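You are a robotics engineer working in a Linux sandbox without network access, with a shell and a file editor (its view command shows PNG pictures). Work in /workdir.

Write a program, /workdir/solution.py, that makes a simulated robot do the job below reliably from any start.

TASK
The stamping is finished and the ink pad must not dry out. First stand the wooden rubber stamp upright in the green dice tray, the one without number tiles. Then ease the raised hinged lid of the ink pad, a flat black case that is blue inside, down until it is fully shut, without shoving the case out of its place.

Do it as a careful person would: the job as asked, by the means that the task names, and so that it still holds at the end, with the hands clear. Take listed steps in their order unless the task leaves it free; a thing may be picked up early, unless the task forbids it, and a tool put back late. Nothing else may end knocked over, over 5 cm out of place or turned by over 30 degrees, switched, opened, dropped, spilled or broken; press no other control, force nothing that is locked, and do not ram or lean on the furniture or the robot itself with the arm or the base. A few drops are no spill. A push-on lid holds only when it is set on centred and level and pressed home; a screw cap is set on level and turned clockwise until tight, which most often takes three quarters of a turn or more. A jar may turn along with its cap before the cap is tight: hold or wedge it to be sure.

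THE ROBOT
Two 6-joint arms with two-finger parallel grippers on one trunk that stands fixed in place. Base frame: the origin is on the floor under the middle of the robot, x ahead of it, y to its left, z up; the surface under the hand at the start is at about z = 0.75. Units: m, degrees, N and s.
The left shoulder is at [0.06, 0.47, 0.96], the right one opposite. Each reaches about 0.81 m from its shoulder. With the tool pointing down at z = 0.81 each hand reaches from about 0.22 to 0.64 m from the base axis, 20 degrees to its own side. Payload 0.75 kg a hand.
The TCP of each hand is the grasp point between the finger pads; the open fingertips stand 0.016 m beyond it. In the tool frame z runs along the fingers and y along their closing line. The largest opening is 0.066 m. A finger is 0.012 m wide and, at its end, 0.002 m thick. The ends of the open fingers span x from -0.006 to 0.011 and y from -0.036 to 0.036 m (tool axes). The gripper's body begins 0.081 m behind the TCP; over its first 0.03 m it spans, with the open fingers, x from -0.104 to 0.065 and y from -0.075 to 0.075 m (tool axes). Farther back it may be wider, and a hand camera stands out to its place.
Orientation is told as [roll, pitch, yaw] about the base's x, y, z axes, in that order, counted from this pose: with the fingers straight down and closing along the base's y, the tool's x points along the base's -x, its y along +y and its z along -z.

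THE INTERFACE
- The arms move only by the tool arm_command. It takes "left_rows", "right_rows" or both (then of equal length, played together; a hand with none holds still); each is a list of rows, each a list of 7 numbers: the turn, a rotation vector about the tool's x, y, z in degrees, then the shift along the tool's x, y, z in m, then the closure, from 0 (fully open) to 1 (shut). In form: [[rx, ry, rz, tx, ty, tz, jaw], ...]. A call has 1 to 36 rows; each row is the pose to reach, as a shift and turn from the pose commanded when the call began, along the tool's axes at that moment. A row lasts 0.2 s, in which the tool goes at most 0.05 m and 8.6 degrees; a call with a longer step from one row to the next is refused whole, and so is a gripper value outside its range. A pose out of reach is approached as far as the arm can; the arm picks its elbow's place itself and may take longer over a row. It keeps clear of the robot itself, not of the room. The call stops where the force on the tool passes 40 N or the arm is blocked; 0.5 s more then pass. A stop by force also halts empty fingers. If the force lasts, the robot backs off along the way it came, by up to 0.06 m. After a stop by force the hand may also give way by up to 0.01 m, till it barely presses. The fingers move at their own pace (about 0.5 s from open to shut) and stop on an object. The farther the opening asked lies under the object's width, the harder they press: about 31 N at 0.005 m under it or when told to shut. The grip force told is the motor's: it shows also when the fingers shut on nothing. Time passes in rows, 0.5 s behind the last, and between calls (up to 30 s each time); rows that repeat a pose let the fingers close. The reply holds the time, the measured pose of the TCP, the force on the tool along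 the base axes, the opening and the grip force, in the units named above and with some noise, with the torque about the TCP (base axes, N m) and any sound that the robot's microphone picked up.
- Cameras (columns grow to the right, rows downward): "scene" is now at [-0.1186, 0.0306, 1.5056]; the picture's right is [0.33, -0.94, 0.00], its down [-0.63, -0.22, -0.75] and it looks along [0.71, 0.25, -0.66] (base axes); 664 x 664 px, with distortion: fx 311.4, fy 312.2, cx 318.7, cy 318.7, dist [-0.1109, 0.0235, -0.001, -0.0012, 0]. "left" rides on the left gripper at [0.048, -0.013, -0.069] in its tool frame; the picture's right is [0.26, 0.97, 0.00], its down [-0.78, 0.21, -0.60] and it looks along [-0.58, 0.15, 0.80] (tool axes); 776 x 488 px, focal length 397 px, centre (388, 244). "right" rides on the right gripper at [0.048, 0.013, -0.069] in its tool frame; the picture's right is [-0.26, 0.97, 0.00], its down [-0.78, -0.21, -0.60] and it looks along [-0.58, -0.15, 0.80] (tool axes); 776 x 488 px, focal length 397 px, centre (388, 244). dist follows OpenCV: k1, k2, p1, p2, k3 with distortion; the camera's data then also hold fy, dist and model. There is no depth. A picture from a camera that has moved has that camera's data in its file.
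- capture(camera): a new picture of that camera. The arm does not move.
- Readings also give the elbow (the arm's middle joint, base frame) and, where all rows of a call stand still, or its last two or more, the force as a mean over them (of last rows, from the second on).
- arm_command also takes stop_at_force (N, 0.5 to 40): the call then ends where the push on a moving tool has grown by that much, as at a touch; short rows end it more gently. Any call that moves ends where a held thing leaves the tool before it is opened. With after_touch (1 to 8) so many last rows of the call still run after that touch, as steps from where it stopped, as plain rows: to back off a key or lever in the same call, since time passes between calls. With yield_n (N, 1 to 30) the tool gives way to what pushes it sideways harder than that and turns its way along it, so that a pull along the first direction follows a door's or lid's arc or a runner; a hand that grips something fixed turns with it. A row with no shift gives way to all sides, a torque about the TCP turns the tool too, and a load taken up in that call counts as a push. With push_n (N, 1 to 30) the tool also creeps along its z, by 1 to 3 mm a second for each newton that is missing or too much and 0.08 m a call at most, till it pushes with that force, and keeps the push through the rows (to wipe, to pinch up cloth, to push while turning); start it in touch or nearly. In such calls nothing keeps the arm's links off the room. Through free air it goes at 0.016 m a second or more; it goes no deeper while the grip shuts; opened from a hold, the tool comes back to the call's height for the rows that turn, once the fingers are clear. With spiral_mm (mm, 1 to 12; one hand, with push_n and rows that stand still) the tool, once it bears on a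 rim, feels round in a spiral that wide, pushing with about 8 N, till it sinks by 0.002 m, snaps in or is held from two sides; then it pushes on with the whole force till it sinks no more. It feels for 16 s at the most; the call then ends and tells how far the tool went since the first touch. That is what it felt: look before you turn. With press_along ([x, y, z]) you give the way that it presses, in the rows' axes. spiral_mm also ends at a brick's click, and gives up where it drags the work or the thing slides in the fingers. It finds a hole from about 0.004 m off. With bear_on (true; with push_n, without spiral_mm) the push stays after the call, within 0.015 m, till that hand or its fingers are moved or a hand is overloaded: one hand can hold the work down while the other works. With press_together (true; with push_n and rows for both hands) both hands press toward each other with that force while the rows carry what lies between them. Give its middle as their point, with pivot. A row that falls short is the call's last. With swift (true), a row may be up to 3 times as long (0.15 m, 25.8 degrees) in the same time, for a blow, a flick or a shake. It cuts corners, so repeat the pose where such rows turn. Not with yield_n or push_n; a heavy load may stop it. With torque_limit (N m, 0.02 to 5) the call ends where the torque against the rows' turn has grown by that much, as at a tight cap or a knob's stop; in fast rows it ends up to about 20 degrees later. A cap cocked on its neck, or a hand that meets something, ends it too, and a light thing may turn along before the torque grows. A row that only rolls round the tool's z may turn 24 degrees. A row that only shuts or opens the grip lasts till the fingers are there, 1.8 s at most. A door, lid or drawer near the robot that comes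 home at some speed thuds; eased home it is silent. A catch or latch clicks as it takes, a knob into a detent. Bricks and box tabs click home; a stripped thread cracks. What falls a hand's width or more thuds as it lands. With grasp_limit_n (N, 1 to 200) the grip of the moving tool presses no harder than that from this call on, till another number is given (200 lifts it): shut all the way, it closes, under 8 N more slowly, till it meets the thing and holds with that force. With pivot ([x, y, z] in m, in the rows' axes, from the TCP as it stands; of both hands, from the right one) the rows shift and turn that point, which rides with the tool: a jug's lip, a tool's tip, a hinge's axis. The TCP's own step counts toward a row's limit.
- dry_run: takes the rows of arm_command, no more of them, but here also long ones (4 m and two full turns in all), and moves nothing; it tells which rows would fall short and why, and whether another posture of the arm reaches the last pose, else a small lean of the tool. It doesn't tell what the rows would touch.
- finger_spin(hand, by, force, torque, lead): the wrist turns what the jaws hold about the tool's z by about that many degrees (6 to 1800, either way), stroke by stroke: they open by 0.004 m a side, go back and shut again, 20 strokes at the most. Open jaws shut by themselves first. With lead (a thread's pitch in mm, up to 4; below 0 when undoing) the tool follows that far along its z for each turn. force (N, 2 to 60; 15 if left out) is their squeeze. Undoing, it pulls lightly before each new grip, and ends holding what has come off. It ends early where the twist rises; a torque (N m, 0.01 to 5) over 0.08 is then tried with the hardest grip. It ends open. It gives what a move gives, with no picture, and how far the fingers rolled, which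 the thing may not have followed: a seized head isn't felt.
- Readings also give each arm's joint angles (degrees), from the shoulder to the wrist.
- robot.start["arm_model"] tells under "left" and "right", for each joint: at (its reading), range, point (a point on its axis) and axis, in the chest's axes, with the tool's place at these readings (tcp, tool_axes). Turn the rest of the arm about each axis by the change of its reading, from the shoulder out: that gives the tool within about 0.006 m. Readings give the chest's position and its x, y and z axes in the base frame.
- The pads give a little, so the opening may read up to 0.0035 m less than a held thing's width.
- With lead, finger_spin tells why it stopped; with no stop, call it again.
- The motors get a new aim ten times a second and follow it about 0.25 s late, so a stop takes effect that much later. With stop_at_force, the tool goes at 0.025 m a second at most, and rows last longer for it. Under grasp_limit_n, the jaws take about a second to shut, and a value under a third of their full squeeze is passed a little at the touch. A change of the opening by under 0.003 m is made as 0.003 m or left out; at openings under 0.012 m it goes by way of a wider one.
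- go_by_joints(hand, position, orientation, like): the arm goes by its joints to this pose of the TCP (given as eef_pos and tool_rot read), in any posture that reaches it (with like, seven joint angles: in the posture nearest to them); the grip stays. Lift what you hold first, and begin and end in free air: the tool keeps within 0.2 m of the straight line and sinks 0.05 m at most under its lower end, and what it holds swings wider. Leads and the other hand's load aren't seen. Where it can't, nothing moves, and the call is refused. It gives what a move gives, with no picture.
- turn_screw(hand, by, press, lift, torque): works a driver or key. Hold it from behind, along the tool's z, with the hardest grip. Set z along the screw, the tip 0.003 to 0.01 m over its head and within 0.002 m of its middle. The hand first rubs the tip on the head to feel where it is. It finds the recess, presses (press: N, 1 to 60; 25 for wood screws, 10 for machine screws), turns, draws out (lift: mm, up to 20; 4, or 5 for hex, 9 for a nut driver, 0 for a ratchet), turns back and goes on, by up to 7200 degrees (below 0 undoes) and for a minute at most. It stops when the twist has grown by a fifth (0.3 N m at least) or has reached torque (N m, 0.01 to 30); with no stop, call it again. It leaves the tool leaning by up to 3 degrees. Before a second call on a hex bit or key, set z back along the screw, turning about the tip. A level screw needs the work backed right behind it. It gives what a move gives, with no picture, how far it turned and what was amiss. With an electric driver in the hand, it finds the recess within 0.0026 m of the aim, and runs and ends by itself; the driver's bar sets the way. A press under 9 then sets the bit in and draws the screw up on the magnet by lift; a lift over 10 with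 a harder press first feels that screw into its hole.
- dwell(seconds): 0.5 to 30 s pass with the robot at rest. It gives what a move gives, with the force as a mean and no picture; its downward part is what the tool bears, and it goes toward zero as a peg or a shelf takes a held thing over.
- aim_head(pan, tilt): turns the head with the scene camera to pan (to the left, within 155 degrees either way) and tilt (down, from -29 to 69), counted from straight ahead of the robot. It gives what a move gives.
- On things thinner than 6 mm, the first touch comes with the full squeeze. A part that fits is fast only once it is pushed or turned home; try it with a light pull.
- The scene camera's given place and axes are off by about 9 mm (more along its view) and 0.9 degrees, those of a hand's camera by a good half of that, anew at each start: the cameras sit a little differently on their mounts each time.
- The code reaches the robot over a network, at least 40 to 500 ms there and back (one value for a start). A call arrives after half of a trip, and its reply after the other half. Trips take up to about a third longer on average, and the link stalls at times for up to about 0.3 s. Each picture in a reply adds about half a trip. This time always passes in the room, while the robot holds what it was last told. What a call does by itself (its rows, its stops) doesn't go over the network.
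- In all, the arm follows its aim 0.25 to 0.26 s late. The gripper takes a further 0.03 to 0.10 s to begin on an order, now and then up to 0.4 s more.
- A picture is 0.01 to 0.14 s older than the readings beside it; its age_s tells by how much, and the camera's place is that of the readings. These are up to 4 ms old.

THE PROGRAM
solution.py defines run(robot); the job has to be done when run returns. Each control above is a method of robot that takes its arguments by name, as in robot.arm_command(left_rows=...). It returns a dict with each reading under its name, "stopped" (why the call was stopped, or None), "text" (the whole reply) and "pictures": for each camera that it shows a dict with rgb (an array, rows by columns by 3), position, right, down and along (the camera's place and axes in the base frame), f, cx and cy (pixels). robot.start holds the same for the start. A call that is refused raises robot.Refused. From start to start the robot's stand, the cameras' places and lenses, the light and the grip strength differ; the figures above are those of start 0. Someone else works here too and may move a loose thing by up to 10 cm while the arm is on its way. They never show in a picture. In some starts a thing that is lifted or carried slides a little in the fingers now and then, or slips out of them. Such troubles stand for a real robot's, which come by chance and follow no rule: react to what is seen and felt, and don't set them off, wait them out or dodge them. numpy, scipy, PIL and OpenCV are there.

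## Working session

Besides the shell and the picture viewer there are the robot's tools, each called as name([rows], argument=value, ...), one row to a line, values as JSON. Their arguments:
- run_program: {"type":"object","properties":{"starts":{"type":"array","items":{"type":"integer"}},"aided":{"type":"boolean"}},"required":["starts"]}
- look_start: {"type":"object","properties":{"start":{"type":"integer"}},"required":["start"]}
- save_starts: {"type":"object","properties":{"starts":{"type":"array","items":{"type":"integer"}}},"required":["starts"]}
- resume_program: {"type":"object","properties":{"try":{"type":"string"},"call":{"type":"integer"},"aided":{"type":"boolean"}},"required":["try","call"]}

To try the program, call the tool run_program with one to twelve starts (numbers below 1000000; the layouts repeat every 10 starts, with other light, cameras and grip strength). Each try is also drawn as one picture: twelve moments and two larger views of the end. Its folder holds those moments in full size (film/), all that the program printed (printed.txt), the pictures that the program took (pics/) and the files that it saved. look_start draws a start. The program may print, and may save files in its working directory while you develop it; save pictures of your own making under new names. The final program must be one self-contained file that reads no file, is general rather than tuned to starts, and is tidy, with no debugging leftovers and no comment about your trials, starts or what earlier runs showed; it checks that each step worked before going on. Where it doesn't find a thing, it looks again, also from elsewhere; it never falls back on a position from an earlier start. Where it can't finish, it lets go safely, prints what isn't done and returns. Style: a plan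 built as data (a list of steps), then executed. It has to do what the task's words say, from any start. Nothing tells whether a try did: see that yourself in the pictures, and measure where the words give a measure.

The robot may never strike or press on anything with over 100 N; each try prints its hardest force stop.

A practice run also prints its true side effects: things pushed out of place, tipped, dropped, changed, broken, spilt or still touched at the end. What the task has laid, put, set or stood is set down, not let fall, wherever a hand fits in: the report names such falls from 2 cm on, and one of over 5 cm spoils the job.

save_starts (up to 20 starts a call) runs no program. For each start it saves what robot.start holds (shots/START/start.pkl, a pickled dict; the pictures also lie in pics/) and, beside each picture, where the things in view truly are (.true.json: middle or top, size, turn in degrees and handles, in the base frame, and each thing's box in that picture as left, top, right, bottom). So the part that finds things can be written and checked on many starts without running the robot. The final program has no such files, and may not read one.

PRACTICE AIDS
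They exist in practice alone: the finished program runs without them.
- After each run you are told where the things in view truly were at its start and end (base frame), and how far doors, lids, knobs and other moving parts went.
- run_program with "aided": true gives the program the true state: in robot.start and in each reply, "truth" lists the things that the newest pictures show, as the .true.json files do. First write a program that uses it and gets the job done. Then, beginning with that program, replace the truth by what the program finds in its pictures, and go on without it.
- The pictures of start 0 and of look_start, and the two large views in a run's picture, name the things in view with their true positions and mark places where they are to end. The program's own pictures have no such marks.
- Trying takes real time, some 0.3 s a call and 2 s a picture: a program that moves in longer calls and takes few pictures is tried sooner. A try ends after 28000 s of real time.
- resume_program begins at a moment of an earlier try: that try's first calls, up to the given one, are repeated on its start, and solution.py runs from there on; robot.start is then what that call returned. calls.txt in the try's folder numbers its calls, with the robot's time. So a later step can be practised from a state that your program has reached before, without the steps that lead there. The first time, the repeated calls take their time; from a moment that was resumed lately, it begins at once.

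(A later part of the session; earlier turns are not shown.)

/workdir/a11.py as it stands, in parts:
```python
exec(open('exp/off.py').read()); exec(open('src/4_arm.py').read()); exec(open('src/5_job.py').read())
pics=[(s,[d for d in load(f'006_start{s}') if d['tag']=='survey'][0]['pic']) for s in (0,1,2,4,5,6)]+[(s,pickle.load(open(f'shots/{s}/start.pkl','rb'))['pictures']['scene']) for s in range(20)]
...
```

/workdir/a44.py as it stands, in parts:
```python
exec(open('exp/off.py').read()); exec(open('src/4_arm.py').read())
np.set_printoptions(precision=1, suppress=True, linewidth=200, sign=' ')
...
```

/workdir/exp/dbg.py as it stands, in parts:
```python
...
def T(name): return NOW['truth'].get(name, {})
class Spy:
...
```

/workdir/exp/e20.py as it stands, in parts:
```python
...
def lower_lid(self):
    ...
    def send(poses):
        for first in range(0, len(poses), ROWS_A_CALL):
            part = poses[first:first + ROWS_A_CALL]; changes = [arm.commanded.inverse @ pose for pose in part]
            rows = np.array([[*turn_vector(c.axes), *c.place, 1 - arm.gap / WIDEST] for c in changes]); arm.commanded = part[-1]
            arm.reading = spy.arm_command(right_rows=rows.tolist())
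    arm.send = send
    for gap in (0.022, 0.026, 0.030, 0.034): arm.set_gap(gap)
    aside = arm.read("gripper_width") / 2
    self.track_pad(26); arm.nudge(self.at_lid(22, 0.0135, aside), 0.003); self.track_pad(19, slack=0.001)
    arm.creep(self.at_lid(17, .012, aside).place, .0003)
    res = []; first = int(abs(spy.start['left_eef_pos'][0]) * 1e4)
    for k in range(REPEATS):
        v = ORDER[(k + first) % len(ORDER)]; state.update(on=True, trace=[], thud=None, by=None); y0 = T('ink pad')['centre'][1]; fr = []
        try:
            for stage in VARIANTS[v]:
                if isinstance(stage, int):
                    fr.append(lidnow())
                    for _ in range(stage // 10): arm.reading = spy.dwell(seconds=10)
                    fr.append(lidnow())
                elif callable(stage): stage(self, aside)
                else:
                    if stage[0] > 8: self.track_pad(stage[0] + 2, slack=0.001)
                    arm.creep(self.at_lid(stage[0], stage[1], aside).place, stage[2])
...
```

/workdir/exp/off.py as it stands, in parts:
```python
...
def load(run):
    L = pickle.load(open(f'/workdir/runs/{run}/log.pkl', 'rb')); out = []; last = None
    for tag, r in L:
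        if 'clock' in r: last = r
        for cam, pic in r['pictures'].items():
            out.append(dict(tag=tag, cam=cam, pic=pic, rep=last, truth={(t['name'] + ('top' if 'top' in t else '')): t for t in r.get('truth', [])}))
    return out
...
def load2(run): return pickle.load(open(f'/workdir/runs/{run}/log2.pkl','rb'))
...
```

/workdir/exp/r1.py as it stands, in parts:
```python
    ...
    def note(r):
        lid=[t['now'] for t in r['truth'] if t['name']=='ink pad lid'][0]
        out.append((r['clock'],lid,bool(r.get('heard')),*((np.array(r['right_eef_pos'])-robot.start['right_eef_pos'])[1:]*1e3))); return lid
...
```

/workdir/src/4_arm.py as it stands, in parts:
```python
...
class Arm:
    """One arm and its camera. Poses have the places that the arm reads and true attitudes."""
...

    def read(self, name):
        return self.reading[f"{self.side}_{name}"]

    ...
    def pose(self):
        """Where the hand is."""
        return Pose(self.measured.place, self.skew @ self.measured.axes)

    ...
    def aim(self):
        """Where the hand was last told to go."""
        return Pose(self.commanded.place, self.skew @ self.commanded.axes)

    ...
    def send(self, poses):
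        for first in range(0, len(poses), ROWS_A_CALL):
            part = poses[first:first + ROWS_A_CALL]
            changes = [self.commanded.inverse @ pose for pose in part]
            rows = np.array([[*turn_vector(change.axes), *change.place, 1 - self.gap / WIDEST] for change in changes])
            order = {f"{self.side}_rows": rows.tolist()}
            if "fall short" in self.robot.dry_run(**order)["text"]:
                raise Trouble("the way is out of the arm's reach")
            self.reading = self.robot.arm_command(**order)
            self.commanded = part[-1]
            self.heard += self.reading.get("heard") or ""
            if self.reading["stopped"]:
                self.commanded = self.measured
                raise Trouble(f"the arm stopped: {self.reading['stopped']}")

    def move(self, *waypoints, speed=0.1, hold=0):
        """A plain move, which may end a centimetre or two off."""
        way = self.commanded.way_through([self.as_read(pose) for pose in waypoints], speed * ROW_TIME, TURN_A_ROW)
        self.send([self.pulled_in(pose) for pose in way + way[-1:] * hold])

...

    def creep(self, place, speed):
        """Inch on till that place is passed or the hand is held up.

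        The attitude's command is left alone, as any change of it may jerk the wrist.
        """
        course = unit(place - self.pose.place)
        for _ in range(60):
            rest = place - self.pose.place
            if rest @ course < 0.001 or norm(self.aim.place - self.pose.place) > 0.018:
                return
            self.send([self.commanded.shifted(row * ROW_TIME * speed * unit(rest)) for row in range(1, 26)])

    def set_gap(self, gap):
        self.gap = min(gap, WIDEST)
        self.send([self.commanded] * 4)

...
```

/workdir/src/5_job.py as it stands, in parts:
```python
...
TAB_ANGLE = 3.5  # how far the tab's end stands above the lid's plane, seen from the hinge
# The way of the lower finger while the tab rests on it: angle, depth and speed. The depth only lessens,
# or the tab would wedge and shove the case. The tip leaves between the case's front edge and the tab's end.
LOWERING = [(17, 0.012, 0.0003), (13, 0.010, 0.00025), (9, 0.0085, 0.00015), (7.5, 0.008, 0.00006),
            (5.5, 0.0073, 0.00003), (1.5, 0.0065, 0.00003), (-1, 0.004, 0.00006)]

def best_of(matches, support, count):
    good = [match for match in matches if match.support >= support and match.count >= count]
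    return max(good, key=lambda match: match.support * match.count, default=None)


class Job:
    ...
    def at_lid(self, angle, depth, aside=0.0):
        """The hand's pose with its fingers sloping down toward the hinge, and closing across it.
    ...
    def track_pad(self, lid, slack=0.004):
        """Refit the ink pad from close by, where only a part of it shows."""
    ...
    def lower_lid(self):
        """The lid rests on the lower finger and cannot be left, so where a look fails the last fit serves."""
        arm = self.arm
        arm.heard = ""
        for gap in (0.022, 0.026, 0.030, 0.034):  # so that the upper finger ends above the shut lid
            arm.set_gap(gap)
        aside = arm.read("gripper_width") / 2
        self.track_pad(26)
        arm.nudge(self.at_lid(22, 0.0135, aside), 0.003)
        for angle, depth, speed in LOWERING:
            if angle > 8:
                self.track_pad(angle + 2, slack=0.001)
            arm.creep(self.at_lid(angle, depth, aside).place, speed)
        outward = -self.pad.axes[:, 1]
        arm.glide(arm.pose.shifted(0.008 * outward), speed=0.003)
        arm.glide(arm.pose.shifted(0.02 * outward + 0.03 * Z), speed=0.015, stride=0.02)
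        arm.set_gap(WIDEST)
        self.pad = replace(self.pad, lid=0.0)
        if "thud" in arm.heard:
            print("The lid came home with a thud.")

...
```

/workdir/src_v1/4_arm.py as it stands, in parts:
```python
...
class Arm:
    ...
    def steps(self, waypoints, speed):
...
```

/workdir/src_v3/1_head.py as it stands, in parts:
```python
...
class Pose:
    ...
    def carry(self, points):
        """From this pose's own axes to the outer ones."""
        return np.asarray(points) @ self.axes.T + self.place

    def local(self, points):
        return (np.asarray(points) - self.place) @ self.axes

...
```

```bash
cd /workdir && cat > a45.py <<'E'
import pickle,sys,numpy as np
np.set_printoptions(precision=1, suppress=True, linewidth=220, sign=' ')
L=pickle.load(open('runs/%s/steps.pkl'%sys.argv[1],'rb'))
for p0,q0,row in L:
    P=np.array([r[1] for r in row])-p0; P*=1e3
    f=lambda v:' '.join('%2d'%round(x*10) for x in v)
    print('dy',f(P[[0,1,2,3,4,5,7],1]),'| dz',f(P[[0,1,2,3,4,5,7],2]),'| dx',f(P[[2,7],0]),'| dq',f((np.array(row[-1][2])-q0)[[0,1,3,4,5,6]]))
E
python3 a45.py 045_start65
```

```text
dy  1  2  3  5  5  2  1 | dz  0  1  1  0 -3 -10 -14 | dx  5  9 | dq -1  2 -2  1 -1 -2
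dy  1  1  1  1  2  1  1 | dz  0  0 -2 -4 -6 -6 -8 | dx -2  0 | dq  1  2  0  1 -1 -2
dy  2  1  1  1  2  2  2 | dz  1  0 -1 -3 -10 -14 -15 | dx -1 -3 | dq  0  2  1  2 -2 -2
dy  2  2  1  1  0 -1 -2 | dz  1  0 -1 -4 -7 -12 -16 | dx  0 -1 | dq  0  2  0  2 -2 -3
dy  3  1 -2 -5 -4 -5 -6 | dz  2  0 -3 -7 -7 -10 -18 | dx -3  5 | dq -1  2  1  3 -2 -5
dy  3  2  2  3  4  3  3 | dz  1  0 -2 -2 -6 -10 -14 | dx -1 -3 | dq  0  2  0  3 -2 -2
dy  2  2  2 -1 -1  0 -1 | dz  1  0 -1 -5 -8 -12 -15 | dx -1 -3 | dq  0  2  1  3 -2 -3
dy  2  2  2  1  1  1  1 | dz  1  0 -2 -6 -9 -11 -13 | dx -1 -4 | dq  1  2  0  2 -2 -3
dy  1  1  2  2  0  0  1 | dz  0  0 -1 -3 -4 -8 -13 | dx  1 -1 | dq  0  2  0  2 -1 -2
dy  1  1  1  1  3  3  2 | dz  1  1 -1 -3 -5 -9 -12 | dx -1 -1 | dq  0  2  1  3 -2 -2
dy  1  2  3  2  3  4  3 | dz  0  0  0 -2 -5 -8 -13 | dx  4  6 | dq  0  3 -1  1 -2 -3
dy  2  1 -1 -2 -2  0 -1 | dz  1  0 -4 -6 -9 -15 -18 | dx -2 -2 | dq  0  2  0  3 -2 -2
dy  2  2  3 -2 -5 -8 -9 | dz  1  1  0 -2 -6 -9 -11 | dx  2  1 | dq -1  1  1  3 -1 -4
dy  2  3  3  4  4  6  6 | dz  1  1  0 -1 -7 -12 -17 | dx  5  3 | dq  0  3 -1  2 -2 -3
dy  2  2 -1 -1 -2 -3 -4 | dz  2  1 -3 -5 -8 -10 -13 | dx  1 -1 | dq  0  2  1  3 -1 -3
dy  2  2  2  3  3  2  2 | dz  1  0 -1 -4 -7 -12 -15 | dx -1 -5 | dq  1  2  0  3 -2 -3
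dy  2  2  1  0  0 -1 -3 | dz  2  1 -1 -3 -6 -12 -13 | dx -1  4 | dq -1  2  0  2 -2 -3
dy  3  5  2 -1 -3 -4 -5 | dz  2  0 -3 -5 -9 -15 -18 | dx  4 -1 | dq  1  1  2  1 -5 -4
```

```bash
cd /workdir && cp -r src src_C && python3 - <<'E'
import re
p='src/4_arm.py'; s=open(p).read()
a=s.index('    def creep(self, place, speed):'); b=s.index('    def set_gap')
s=s[:a]+'''    def creep(self, place):
        """Lead the hand toward that place and wait while its soft joints catch up, slower and slower.

        The attitude's command is left alone, as any change of it may jerk the wrist.
        """
        self.move(replace(self.aim, place=place), speed=0.0004)
        for _ in range(8):
            before = self.pose.place
            self.note(self.robot.dwell(seconds=30))
            if norm(self.pose.place - before) < 0.0003:
                return

'''+s[b:]
s=s.replace('''            self.reading = self.robot.arm_command(**order)
            self.commanded = part[-1]
            self.heard += self.reading.get("heard") or ""
''','''            self.note(self.robot.arm_command(**order))
            self.commanded = part[-1]
''')
s=s.replace('''    def read(self, name):''','''    def note(self, reply):
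        self.reading = reply
        self.heard += reply.get("heard") or ""

    def read(self, name):''')
open(p,'w').write(s)
p='src/5_job.py'; s=open(p).read()
a=s.index('# The way of the lower finger while'); b=s.index('\n\n\ndef best_of')
s=s[:a]+'''# Where the lower finger comes to rest as it lands the lid, as angle and depth. Its tip passes between the case's
# front edge and the tab's end. The first stop lies only just past the landing, so the lid is slowest there.
LANDING = [(1.7, 0.0048), (1.1, 0.0055), (0, 0.0053)]'''+s[b:]
a=s.index('        for angle, depth, speed in LOWERING:'); b=s.index('        outward = -self.pad.axes[:, 1]')
s=s[:a]+'''        self.track_pad(19, slack=0.001)
        arm.creep(self.at_lid(14, 0.0105, aside).place)
        sag = arm.pose.place - arm.aim.place
        self.track_pad(12, slack=0.001)
        for angle, depth in LANDING:
            arm.creep(self.at_lid(angle, depth, aside).place - sag)
'''+s[b:]
open(p,'w').write(s)
E
cat > exp/e22.py <<'E'

_getattr = Spy.__getattr__
def __getattr__(s, name):
    call = _getattr(s, name)
    if name != 'dwell': return call
    def dwell(seconds):
        t0 = NOW['clock']; heard = ''
        while True:
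            rest = seconds + .5 - (NOW['clock'] - t0); lid = T('ink pad lid')['now']
            rep = call(seconds=max(.5, min(rest - .5, 4.5 if .05 < lid < 8 else 30))); heard += rep.get('heard') or ''
            if NOW['clock'] - t0 > seconds: return dict(rep, heard=heard)
    return dwell
Spy.__getattr__ = __getattr__
E
./build.sh dbg exp/e22.py; sed -n '/def lower_lid/,/def check_lid/p' src/5_job.py
```

```text
1100 solution.py
    def lower_lid(self):
        """The lid rests on the lower finger and cannot be left, so where a look fails the last fit serves."""
        arm = self.arm
        arm.heard = ""
        for gap in (0.022, 0.026, 0.030, 0.034):  # so that the upper finger ends above the shut lid
            arm.set_gap(gap)
        aside = arm.read("gripper_width") / 2
        self.track_pad(26)
        arm.nudge(self.at_lid(22, 0.0135, aside), 0.003)
        self.track_pad(19, slack=0.001)
        arm.creep(self.at_lid(14, 0.0105, aside).place)
        sag = arm.pose.place - arm.aim.place
        self.track_pad(12, slack=0.001)
        for angle, depth in LANDING:
            arm.creep(self.at_lid(angle, depth, aside).place - sag)
        outward = -self.pad.axes[:, 1]
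        arm.glide(arm.pose.shifted(0.008 * outward), speed=0.003)
        arm.glide(arm.pose.shifted(0.02 * outward + 0.03 * Z), speed=0.015, stride=0.02)
        arm.set_gap(WIDEST)
        self.pad = replace(self.pad, lid=0.0)
        if "thud" in arm.heard:
            print("The lid came home with a thud.")

    def check_lid(self):
```

run_program(starts=[65,201,202,31,100,73], aided=true)

```text
start 65: the program ran to its end; ended at 820 s after 254 calls; force stops 0; side effects: none; picture: runs/046_start65/film.png
truly, at the start (base frame, m): rubber stamp middle [0.32, -0.09, 0.801], turned 0.0 degrees; dice tray top [0.35, 0.12, 0.756], turned -2.0 degrees; ink pad lid middle [0.32, -0.036, 0.792], turned to 111.3 degrees (shut 0.0, open 150.0); dice tray middle [0.35, 0.12, 0.769], turned 0.0 degrees; ink pad middle [0.32, -0.09, 0.756], turned 0.0 degrees; dice tower middle [0.33, -0.56, 0.865], turned -90.0 degrees; blue die middle [0.611, 0.127, 0.759], turned -83.0 degrees; blue die middle [0.612, 0.108, 0.759], turned -86.0 degrees; pen cap middle [0.601, 0.224, 0.756], turned 77.0 degrees; folded card leaf middle [0.601, 0.253, 0.764], turned to 0.6 degrees (shut -50.0, open 120.0); folded card middle [0.608, 0.251, 0.75], turned -104.0 degrees; card box right tab middle [0.674, -0.156, 0.76], turned to 80.0 degrees (shut 90.0, open 95.0); black sketch pen middle [0.609, 0.281, 0.755], turned 77.0 degrees; card box tongue middle [0.694, -0.136, 0.769], turned to -7.0 degrees (shut 0.0, open 95.0); card box flap middle [0.693, -0.135, 0.758], turned to 37.0 degrees (shut 0.0, open 90.0)
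truly, at the end (base frame, m): rubber stamp middle [0.384, 0.134, 0.795], turned 4.0 degrees; dice tray top [0.35, 0.12, 0.756], turned -2.0 degrees; ink pad lid middle [0.32, -0.088, 0.764], turned to -0.0 degrees (shut 0.0, open 150.0); ink pad middle [0.32, -0.088, 0.756], turned 1.0 degrees; dice tray middle [0.35, 0.12, 0.769], turned 0.0 degrees; blue die middle [0.612, 0.108, 0.759], turned -86.0 degrees; blue die middle [0.611, 0.127, 0.759], turned -83.0 degrees; card box right tab middle [0.674, -0.156, 0.76], turned to 80.0 degrees (shut 90.0, open 95.0); card box tongue middle [0.694, -0.136, 0.769], turned to -7.0 degrees (shut 0.0, open 95.0); card box flap middle [0.693, -0.135, 0.758], turned to 37.0 degrees (shut 0.0, open 90.0)
truly, parts that move: ink pad lid turns from 0 (shut) to 150 (open) degrees: 111.3 at the start, -0 to 111.3 on the way, -0 at the end; folded card leaf turns from -50 (shut) to 120 (open) degrees: 0.6 at the start, 0.6 to 0.6 on the way, 0.6 at the end; card box right tab turns from 90 (shut) to 95 (open) degrees: 80 at the start, 80 to 80 on the way, 80 at the end; card box tongue turns from 0 (shut) to 95 (open) degrees: -7 at the start, -7 to -7 on the way, -7 at the end; card box flap turns from 0 (shut) to 90 (open) degrees: 37 at the start, 37 to 37 on the way, 37 at the end
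# stamp stand the stamp in the tray [0.384, 0.134, 0.795] 4.0 0
The stamp stands in the tray and the ink pad is shut.

start 201: the program ran to its end; ended at 799 s after 254 calls; force stops 0; side effects: none; picture: runs/046_start201/film.png
truly, at the start (base frame, m): rubber stamp middle [0.32, -0.09, 0.801], turned 0.0 degrees; dice tray top [0.35, 0.12, 0.756], turned -2.0 degrees; ink pad lid middle [0.32, -0.036, 0.792], turned to 111.3 degrees (shut 0.0, open 150.0); dice tray middle [0.35, 0.12, 0.769], turned 0.0 degrees; ink pad middle [0.32, -0.09, 0.756], turned 0.0 degrees; blue die middle [0.611, 0.127, 0.759], turned -82.0 degrees; blue die middle [0.612, 0.108, 0.759], turned -85.0 degrees; pen cap middle [0.6, 0.224, 0.756], turned 77.0 degrees; folded card leaf middle [0.601, 0.253, 0.764], turned to 0.6 degrees (shut -50.0, open 120.0); folded card middle [0.608, 0.251, 0.75], turned -104.0 degrees; black sketch pen middle [0.609, 0.281, 0.755], turned 77.0 degrees
truly, at the end (base frame, m): rubber stamp middle [0.378, 0.139, 0.795], turned 8.0 degrees; dice tray top [0.35, 0.12, 0.756], turned -2.0 degrees; ink pad lid middle [0.32, -0.089, 0.764], turned to -0.0 degrees (shut 0.0, open 150.0); ink pad middle [0.32, -0.089, 0.756], turned 0.0 degrees; dice tray middle [0.35, 0.12, 0.769], turned 0.0 degrees; blue die middle [0.612, 0.108, 0.759], turned -85.0 degrees; blue die middle [0.611, 0.127, 0.759], turned -82.0 degrees; card box right tab middle [0.674, -0.156, 0.76], turned to 80.0 degrees (shut 90.0, open 95.0); card box tongue middle [0.694, -0.136, 0.769], turned to -7.0 degrees (shut 0.0, open 95.0); card box flap middle [0.693, -0.135, 0.758], turned to 37.0 degrees (shut 0.0, open 90.0)
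truly, parts that move: ink pad lid turns from 0 (shut) to 150 (open) degrees: 111.3 at the start, -0 to 111.4 on the way, -0 at the end; folded card leaf turns from -50 (shut) to 120 (open) degrees: 0.6 at the start, 0.6 to 0.6 on the way, 0.6 at the end; card box right tab turns from 90 (shut) to 95 (open) degrees: 80 at the start, 80 to 80 on the way, 80 at the end; card box tongue turns from 0 (shut) to 95 (open) degrees: -7 at the start, -7 to -7 on the way, -7 at the end; card box flap turns from 0 (shut) to 90 (open) degrees: 37 at the start, 37 to 37 on the way, 37 at the end
The stamp stands in the tray and the ink pad is shut.

start 202: the program ran to its end; ended at 728 s after 241 calls; force stops 0; side effects: none; picture: runs/046_start202/film.png
truly, at the start (base frame, m): rubber stamp middle [0.37, -0.14, 0.801], turned 0.0 degrees; dice tray top [0.4, 0.07, 0.756], turned -2.0 degrees; ink pad lid middle [0.37, -0.086, 0.792], turned to 111.3 degrees (shut 0.0, open 150.0); dice tray middle [0.4, 0.07, 0.769], turned 0.0 degrees; ink pad middle [0.37, -0.14, 0.756], turned 0.0 degrees; dice tower middle [0.38, -0.61, 0.865], turned -90.0 degrees; card box right tab middle [0.724, -0.206, 0.76], turned to 80.0 degrees (shut 90.0, open 95.0); blue die middle [0.662, 0.058, 0.759], turned -85.0 degrees; blue die middle [0.661, 0.077, 0.759], turned -82.0 degrees; card box tongue middle [0.744, -0.186, 0.769], turned to -7.0 degrees (shut 0.0, open 95.0); pen cap middle [0.65, 0.174, 0.756], turned 77.0 degrees; card box flap middle [0.743, -0.185, 0.758], turned to 37.0 degrees (shut 0.0, open 90.0); folded card leaf middle [0.651, 0.203, 0.764], turned to 0.6 degrees (shut -50.0, open 120.0); card box middle [0.774, -0.227, 0.76],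 turned -144.0 degrees; folded card middle [0.658, 0.201, 0.75], turned -104.0 degrees; black sketch pen middle [0.659, 0.231, 0.755], turned 77.0 degrees
truly, at the end (base frame, m): rubber stamp middle [0.416, 0.086, 0.795], turned 10.0 degrees; dice tray top [0.4, 0.07, 0.756], turned -2.0 degrees; ink pad lid middle [0.371, -0.138, 0.764], turned to -0.0 degrees (shut 0.0, open 150.0); ink pad middle [0.371, -0.137, 0.756], turned 1.0 degrees; dice tray middle [0.4, 0.07, 0.769], turned 0.0 degrees; blue die middle [0.662, 0.058, 0.759], turned -85.0 degrees; blue die middle [0.661, 0.077, 0.759], turned -82.0 degrees; card box right tab middle [0.724, -0.206, 0.76], turned to 80.0 degrees (shut 90.0, open 95.0); card box tongue middle [0.744, -0.186, 0.769], turned to -7.0 degrees (shut 0.0, open 95.0); card box flap middle [0.743, -0.185, 0.758], turned to 37.0 degrees (shut 0.0, open 90.0)
truly, parts that move: ink pad lid turns from 0 (shut) to 150 (open) degrees: 111.3 at the start, -0 to 111.4 on the way, -0 at the end; card box right tab turns from 90 (shut) to 95 (open) degrees: 80 at the start, 80 to 80 on the way, 80 at the end; card box tongue turns from 0 (shut) to 95 (open) degrees: -7 at the start, -7 to -7 on the way, -7 at the end; card box flap turns from 0 (shut) to 90 (open) degrees: 37 at the start, 37 to 37 on the way, 37 at the end; folded card leaf turns from -50 (shut) to 120 (open) degrees: 0.6 at the start, 0.6 to 0.6 on the way, 0.6 at the end
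# heard ease the lid down thud 391.9
The lid came home with a thud.
The stamp stands in the tray and the ink pad is shut.

start 31: the program ran to its end; ended at 820 s after 282 calls; force stops 0; side effects: none; picture: runs/046_start31/film.png
truly, at the start (base frame, m): rubber stamp middle [0.32, -0.09, 0.801], turned 0.0 degrees; dice tray top [0.35, 0.12, 0.756], turned -2.0 degrees; ink pad lid middle [0.32, -0.036, 0.792], turned to 111.3 degrees (shut 0.0, open 150.0); dice tray middle [0.35, 0.12, 0.769], turned 0.0 degrees; ink pad middle [0.32, -0.09, 0.756], turned 0.0 degrees; blue die middle [0.611, 0.127, 0.759], turned -83.0 degrees; blue die middle [0.612, 0.108, 0.759], turned -86.0 degrees; pen cap middle [0.601, 0.224, 0.756], turned 77.0 degrees; folded card leaf middle [0.601, 0.253, 0.764], turned to 0.6 degrees (shut -50.0, open 120.0); folded card middle [0.608, 0.251, 0.75], turned -104.0 degrees; dice tower middle [0.33, -0.56, 0.865], turned -90.0 degrees; black sketch pen middle [0.609, 0.281, 0.755], turned 77.0 degrees; card box right tab middle [0.674, -0.156, 0.76], turned to 80.0 degrees (shut 90.0, open 95.0); card box tongue middle [0.694, -0.136, 0.769], turned to -7.0 degrees (shut 0.0, open 95.0); card box flap middle [0.693, -0.135, 0.758], turned to 37.0 degrees (shut 0.0, open 90.0)
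truly, at the end (base frame, m): rubber stamp middle [0.382, 0.139, 0.795], turned 8.0 degrees; dice tray top [0.35, 0.12, 0.756], turned -2.0 degrees; ink pad lid middle [0.32, -0.089, 0.764], turned to -0.0 degrees (shut 0.0, open 150.0); ink pad middle [0.32, -0.088, 0.756], turned 0.0 degrees; dice tray middle [0.35, 0.12, 0.769], turned 0.0 degrees; blue die middle [0.612, 0.108, 0.759], turned -86.0 degrees; blue die middle [0.611, 0.127, 0.759], turned -83.0 degrees; card box right tab middle [0.674, -0.156, 0.76], turned to 80.0 degrees (shut 90.0, open 95.0); card box tongue middle [0.694, -0.136, 0.769], turned to -7.0 degrees (shut 0.0, open 95.0); card box flap middle [0.693, -0.135, 0.758], turned to 37.0 degrees (shut 0.0, open 90.0)
truly, parts that move: ink pad lid turns from 0 (shut) to 150 (open) degrees: 111.3 at the start, -0 to 111.3 on the way, -0 at the end; folded card leaf turns from -50 (shut) to 120 (open) degrees: 0.6 at the start, 0.6 to 0.6 on the way, 0.6 at the end; card box right tab turns from 90 (shut) to 95 (open) degrees: 80 at the start, 80 to 80 on the way, 80 at the end; card box tongue turns from 0 (shut) to 95 (open) degrees: -7 at the start, -7 to -7 on the way, -7 at the end; card box flap turns from 0 (shut) to 90 (open) degrees: 37 at the start, 37 to 37 on the way, 37 at the end
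The stamp stands in the tray and the ink pad is shut.

start 100: the program ran to its end; ended at 754 s after 257 calls; force stops 0; side effects: none; picture: runs/046_start100/film.png
truly, at the start (base frame, m): rubber stamp middle [0.37, -0.04, 0.801], turned 0.0 degrees; dice tray top [0.4, 0.17, 0.756], turned -2.0 degrees; ink pad lid middle [0.37, 0.014, 0.792], turned to 111.3 degrees (shut 0.0, open 150.0); ink pad middle [0.37, -0.04, 0.756], turned 0.0 degrees; dice tray middle [0.4, 0.17, 0.769], turned 0.0 degrees; dice tower middle [0.38, -0.51, 0.865], turned -90.0 degrees; blue die middle [0.662, 0.158, 0.759], turned -86.0 degrees; blue die middle [0.661, 0.177, 0.759], turned -83.0 degrees
truly, at the end (base frame, m): rubber stamp middle [0.362, 0.151, 0.795], turned 7.0 degrees; dice tray top [0.4, 0.17, 0.756], turned -2.0 degrees; ink pad lid middle [0.37, -0.039, 0.764], turned to -0.0 degrees (shut 0.0, open 150.0); ink pad middle [0.37, -0.039, 0.756], turned 1.0 degrees; dice tray middle [0.4, 0.17, 0.769], turned 0.0 degrees; blue die middle [0.662, 0.158, 0.759], turned -86.0 degrees; blue die middle [0.661, 0.177, 0.759], turned -83.0 degrees; card box right tab middle [0.724, -0.106, 0.76], turned to 80.0 degrees (shut 90.0, open 95.0); card box tongue middle [0.744, -0.086, 0.769], turned to -7.0 degrees (shut 0.0, open 95.0); card box flap middle [0.743, -0.085, 0.758], turned to 37.0 degrees (shut 0.0, open 90.0)
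truly, parts that move: ink pad lid turns from 0 (shut) to 150 (open) degrees: 111.3 at the start, 0 to 111.3 on the way, -0 at the end; card box right tab turns from 90 (shut) to 95 (open) degrees: 80 at the start, 80 to 80 on the way, 80 at the end; card box tongue turns from 0 (shut) to 95 (open) degrees: -7 at the start, -7 to -7 on the way, -7 at the end; card box flap turns from 0 (shut) to 90 (open) degrees: 37 at the start, 37 to 37 on the way, 37 at the end; folded card leaf turns from -50 (shut) to 120 (open) degrees: 0.6 at the start, 0.6 to 0.6 on the way, 0.6 at the end
The stamp stands in the tray and the ink pad is shut.

start 73: the program ran to its end; ended at 806 s after 255 calls; force stops 0; side effects: none; picture: runs/046_start73/film.png
truly, at the start (base frame, m): rubber stamp middle [0.37, -0.09, 0.801], turned 0.0 degrees; dice tray top [0.4, 0.12, 0.756], turned -2.0 degrees; ink pad lid middle [0.37, -0.036, 0.792], turned to 111.3 degrees (shut 0.0, open 150.0); dice tray middle [0.4, 0.12, 0.769], turned 0.0 degrees; dice tower middle [0.38, -0.56, 0.865], turned -90.0 degrees; ink pad middle [0.37, -0.09, 0.756], turned 0.0 degrees; card box right tab middle [0.724, -0.156, 0.76], turned to 80.0 degrees (shut 90.0, open 95.0); card box tongue middle [0.744, -0.136, 0.769], turned to -7.0 degrees (shut 0.0, open 95.0); card box flap middle [0.743, -0.135, 0.758], turned to 37.0 degrees (shut 0.0, open 90.0); card box middle [0.774, -0.177, 0.76], turned -144.0 degrees; blue die middle [0.662, 0.108, 0.759], turned -86.0 degrees; blue die middle [0.661, 0.127, 0.759], turned -83.0 degrees; pen cap middle [0.651, 0.224, 0.756], turned 77.0 degrees; coin middle [0.435, -0.672, 0.751], turned -10.0 degrees; folded card leaf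 middle [0.651, 0.253, 0.764], turned to 0.6 degrees (shut -50.0, open 120.0); folded card middle [0.658, 0.251, 0.75], turned -104.0 degrees
truly, at the end (base frame, m): rubber stamp middle [0.411, 0.119, 0.795], turned 9.0 degrees; dice tray top [0.4, 0.12, 0.756], turned -2.0 degrees; ink pad lid middle [0.37, -0.089, 0.764], turned to -0.0 degrees (shut 0.0, open 150.0); ink pad middle [0.37, -0.088, 0.756], turned 0.0 degrees; dice tray middle [0.4, 0.12, 0.769], turned 0.0 degrees; blue die middle [0.662, 0.108, 0.759], turned -86.0 degrees; blue die middle [0.661, 0.127, 0.759], turned -83.0 degrees; card box right tab middle [0.724, -0.156, 0.76], turned to 80.0 degrees (shut 90.0, open 95.0); card box tongue middle [0.744, -0.136, 0.769], turned to -7.0 degrees (shut 0.0, open 95.0); card box flap middle [0.743, -0.135, 0.758], turned to 37.0 degrees (shut 0.0, open 90.0); pen cap middle [0.651, 0.224, 0.756], turned 77.0 degrees
truly, parts that move: ink pad lid turns from 0 (shut) to 150 (open) degrees: 111.3 at the start, 0 to 111.3 on the way, -0 at the end; card box right tab turns from 90 (shut) to 95 (open) degrees: 80 at the start, 80 to 80 on the way, 80 at the end; card box tongue turns from 0 (shut) to 95 (open) degrees: -7 at the start, -7 to -7 on the way, -7 at the end; card box flap turns from 0 (shut) to 90 (open) degrees: 37 at the start, 37 to 37 on the way, 37 at the end; folded card leaf turns from -50 (shut) to 120 (open) degrees: 0.6 at the start, 0.6 to 0.6 on the way, 0.6 at the end
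The stamp stands in the tray and the ink pad is shut.
```

```bash
cd /workdir && cat > a46.py <<'E'
exec(open('exp/off.py').read()); exec(open('src/4_arm.py').read())
for d in sys.argv[1:]:
    L=load2(d); pad=None
    class R: start=L[0][4]
    arm=Arm(R,'right'); out=[]; txt=[]
    for i,(kind,step,name,kw,rep) in enumerate(L):
        if kind=='fit' and 'pad' in name and kw['ok'] and (pad is None or 'shut' not in step):
            new=Pose(kw['place'],kw['axes'])
            if 'ease' in step: txt.append('FIT(%.1f|%+.1f,%+.1f)'%(kw['lid'],*((new.place-pad.place)[1:]*1e3)))
            pad=new; arm.skew=kw['skew']
        if kind=='call' and name in('arm_command','dwell') and 'ease' in step:
            arm.reading=rep
            t=pad.local(arm.pose.carry(np.array([.004,0,.019])-Y*arm.read('gripper_width')/2))-HINGE
            T={x['name']:x for x in rep.get('truth') or []}
            lid=T['ink pad lid']['now'] if T else 5; y=round(T['ink pad']['centre'][1]*1e3) if T else 0
            if lid<21 and (not out or out[-1][0]>.05):
                txt.append(('%s%.1f(%.1f,%.1f)%s%s'%('c' if name!='dwell' else '',lid,-t[1]*1e3,t[2]*1e3,'y%d'%y if not out or y!=out[-1][1] else '','*THUD*'*bool(rep.get('heard'))))); out.append((lid,y))
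    print(d,' '.join(txt))
E
python3 a46.py 046_start202 046_start65 046_start201 046_start31 046_start100 046_start73
```

```text
046_start202 FIT(23.6|-0.1,-2.0) c19.0(65.0,17.4)y-140 FIT(18.0|+0.6,+0.0) c15.9(68.5,15.4)y-139 c13.9(70.7,14.0) 13.1(70.5,12.8) 12.3(70.8,11.6) 11.7(71.2,11.3) 11.4(71.3,11.1) FIT(10.4|+0.5,+0.2) c10.9(71.4,9.9) c9.8(71.4,9.1)y-138 c7.5(72.3,7.5) c4.6(73.2,4.8)y-137 c1.1(74.3,1.5) 0.3(74.7,1.0)*THUD* -0.0(74.9,0.6)
046_start65 FIT(21.5|+3.1,-0.6) c18.8(65.4,16.9)y-90 FIT(18.1|+1.2,-0.6) c16.8(68.0,15.6) c13.8(70.1,12.7) c13.7(70.8,12.7) 12.2(71.5,10.9) 11.2(71.9,9.6) 10.6(72.1,9.1)y-89 10.3(72.1,8.8) 10.1(72.2,8.7) FIT(8.8|+0.6,+0.1) c10.0(72.5,8.5) c9.4(71.8,7.9)y-88 c7.5(71.9,5.9) c5.6(72.7,4.6) 4.1(73.3,3.6) 2.9(73.9,2.5) 2.1(74.4,2.0) 1.4(74.6,1.5) 0.9(74.6,0.9) 0.5(74.7,0.6) 0.1(74.9,0.3) -0.0(75.0,0.0)
046_start201 FIT(20.9|+2.5,+0.6) c18.9(65.8,18.4)y-90 FIT(18.1|+0.7,+0.2) c16.6(67.3,15.4)y-89 13.7(68.7,12.3) 12.7(69.1,11.1) 12.2(69.5,10.4) 11.9(69.6,10.1) 11.8(69.6,9.9) FIT(10.8|+1.0,-0.4) c11.6(70.8,10.2) c11.0(71.2,9.4) c9.2(71.9,7.2) c6.8(72.7,5.2) c3.9(73.7,2.9) 2.9(74.1,2.3) 2.2(74.3,1.8) 1.5(74.6,1.3) 1.0(74.8,0.9) 0.6(74.8,0.7) 0.2(75.0,0.4) -0.0(75.2,0.2)
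046_start31 FIT(21.4|+2.4,+0.6) c19.2(65.3,16.4)y-90 FIT(17.9|+0.5,+0.9) c16.6(69.5,14.0) 15.5(69.2,12.3) 14.5(69.7,10.9) 14.0(69.8,10.5) 13.8(70.0,10.3) 13.6(70.1,10.1) FIT(11.6|+0.6,-0.9) c13.7(70.1,11.0)y-89 c13.2(69.8,10.2) c12.1(70.4,8.9) c9.9(71.5,6.1) c7.7(72.2,4.3) 6.8(72.7,3.4) 6.2(73.0,2.9) 5.7(73.2,2.5) 5.3(73.4,1.8) 4.9(73.5,1.4) 4.6(73.6,1.3) 4.3(73.6,1.0) 4.0(73.7,0.5) 3.8(73.8,0.2) 3.5(73.8,-0.0) 3.3(74.0,-0.1) 3.1(74.0,-0.2) 3.0(74.1,-0.4) 2.8(74.1,-0.5) 2.7(74.0,-0.6) 2.5(74.1,-0.7) 2.4(74.1,-0.8) 2.3(74.1,-0.8) 2.2(74.2,-0.9) 2.1(74.3,-1.0) 2.0(74.3,-1.1) 2.0(74.3,-1.1) 1.9(74.2,-1.2) 1.8(74.2,-1.2) 1.8(74.2,-1.2) 1.7(74.2,-1.3) 1.7(74.2,-1.3) 1.6(74.3,-1.3) 1.5(74.3,-1.4) 1.5(74.3,-1.4) c1.4(74.1,-1.4) 1.3(74.1,-1.5) 1.2(74.1,-1.6) 1.0(74.2,-1.8) 0.9(74.2,-1.9) 0.7(74.2,-2.1) 0.6(74.2,-2.2) 0.4(74.2,-2.3) 0.3(74.3,-2.5) 0.2(74.4,-2.6) 0.1(74.4,-2.7) -0.0(74.4,-2.8)y-88
046_start100 FIT(24.5|-0.2,-1.3) c19.8(65.4,17.6)y-40 FIT(18.9|-0.1,-0.1) c15.9(68.1,14.2) c15.7(68.1,13.9) 13.3(69.5,11.5) 12.2(69.8,10.0) 11.5(70.0,9.2) 11.2(70.1,8.8) 10.9(70.2,8.6) FIT(9.7|+0.2,-0.1) c10.7(70.2,8.5)y-39 c9.9(70.5,7.5) c8.9(71.6,6.4) c6.9(72.7,4.9) c6.6(72.7,4.7) 4.8(73.7,3.4) 3.4(74.3,2.6) 2.5(74.6,1.8) 1.8(74.8,1.3) 1.3(74.9,0.8) 0.9(75.0,0.5) 0.6(75.1,0.2) 0.3(75.2,-0.1) 0.0(75.2,-0.3)
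046_start73 FIT(24.1|+1.7,-0.8) c19.5(66.1,16.9)y-90 FIT(18.0|-0.0,+0.5) c17.3(67.6,14.5) c15.4(70.0,13.6) 13.7(70.7,11.6) 12.4(71.5,10.0) 11.7(71.5,9.6) 11.4(71.7,9.3) 11.2(71.7,9.1) FIT(9.7|+0.5,-0.1) c11.1(71.7,8.7)y-89 c10.3(71.9,8.3) c9.1(71.5,6.9)y-88 c6.4(72.5,4.3) 5.1(73.2,3.1) 4.2(73.6,2.4) 3.5(74.0,1.7) 3.0(74.1,1.2) 2.6(74.1,0.9) 2.3(74.2,0.5) 2.0(74.1,0.0) 1.7(74.2,-0.3) 1.4(74.2,-0.5) 1.2(74.4,-0.4) 1.0(74.4,-0.6) 0.8(74.5,-0.8) 0.6(74.5,-0.9) 0.5(74.8,-1.2) 0.3(74.9,-1.3) 0.2(74.9,-1.4) 0.0(74.9,-1.5)
```

```bash
cd /workdir && python3 - <<'E'
p='src/4_arm.py'; s=open(p).read()
s=s.replace('< 0.0003:\n                return','< 0.0004:\n                return')
open(p,'w').write(s)
p='src/5_job.py'; s=open(p).read()
a=s.index('# Where the lower finger comes to rest'); b=s.index('\n\n\ndef best_of')
s=s[:a]+'''# The lid's last few degrees go in steps, in the pad's axes. They lean toward the hinge, so that the joints' scatter
# cannot draw the finger from under the tab.
LAST_STEPS = [np.array([0, 0.00045, -0.0014])] * 5'''+s[b:]
s=s.replace('''        for angle, depth in LANDING:
            arm.creep(self.at_lid(angle, depth, aside).place - sag)
''','''        arm.creep(self.at_lid(6.5, 0.0068, aside).place - sag)  # between the case's front edge and the tab's end
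        for step in LAST_STEPS:
            arm.creep(arm.aim.place + self.pad.axes @ step)
''')
open(p,'w').write(s)
E
./build.sh dbg exp/e22.py
```

```text
1101 solution.py
```

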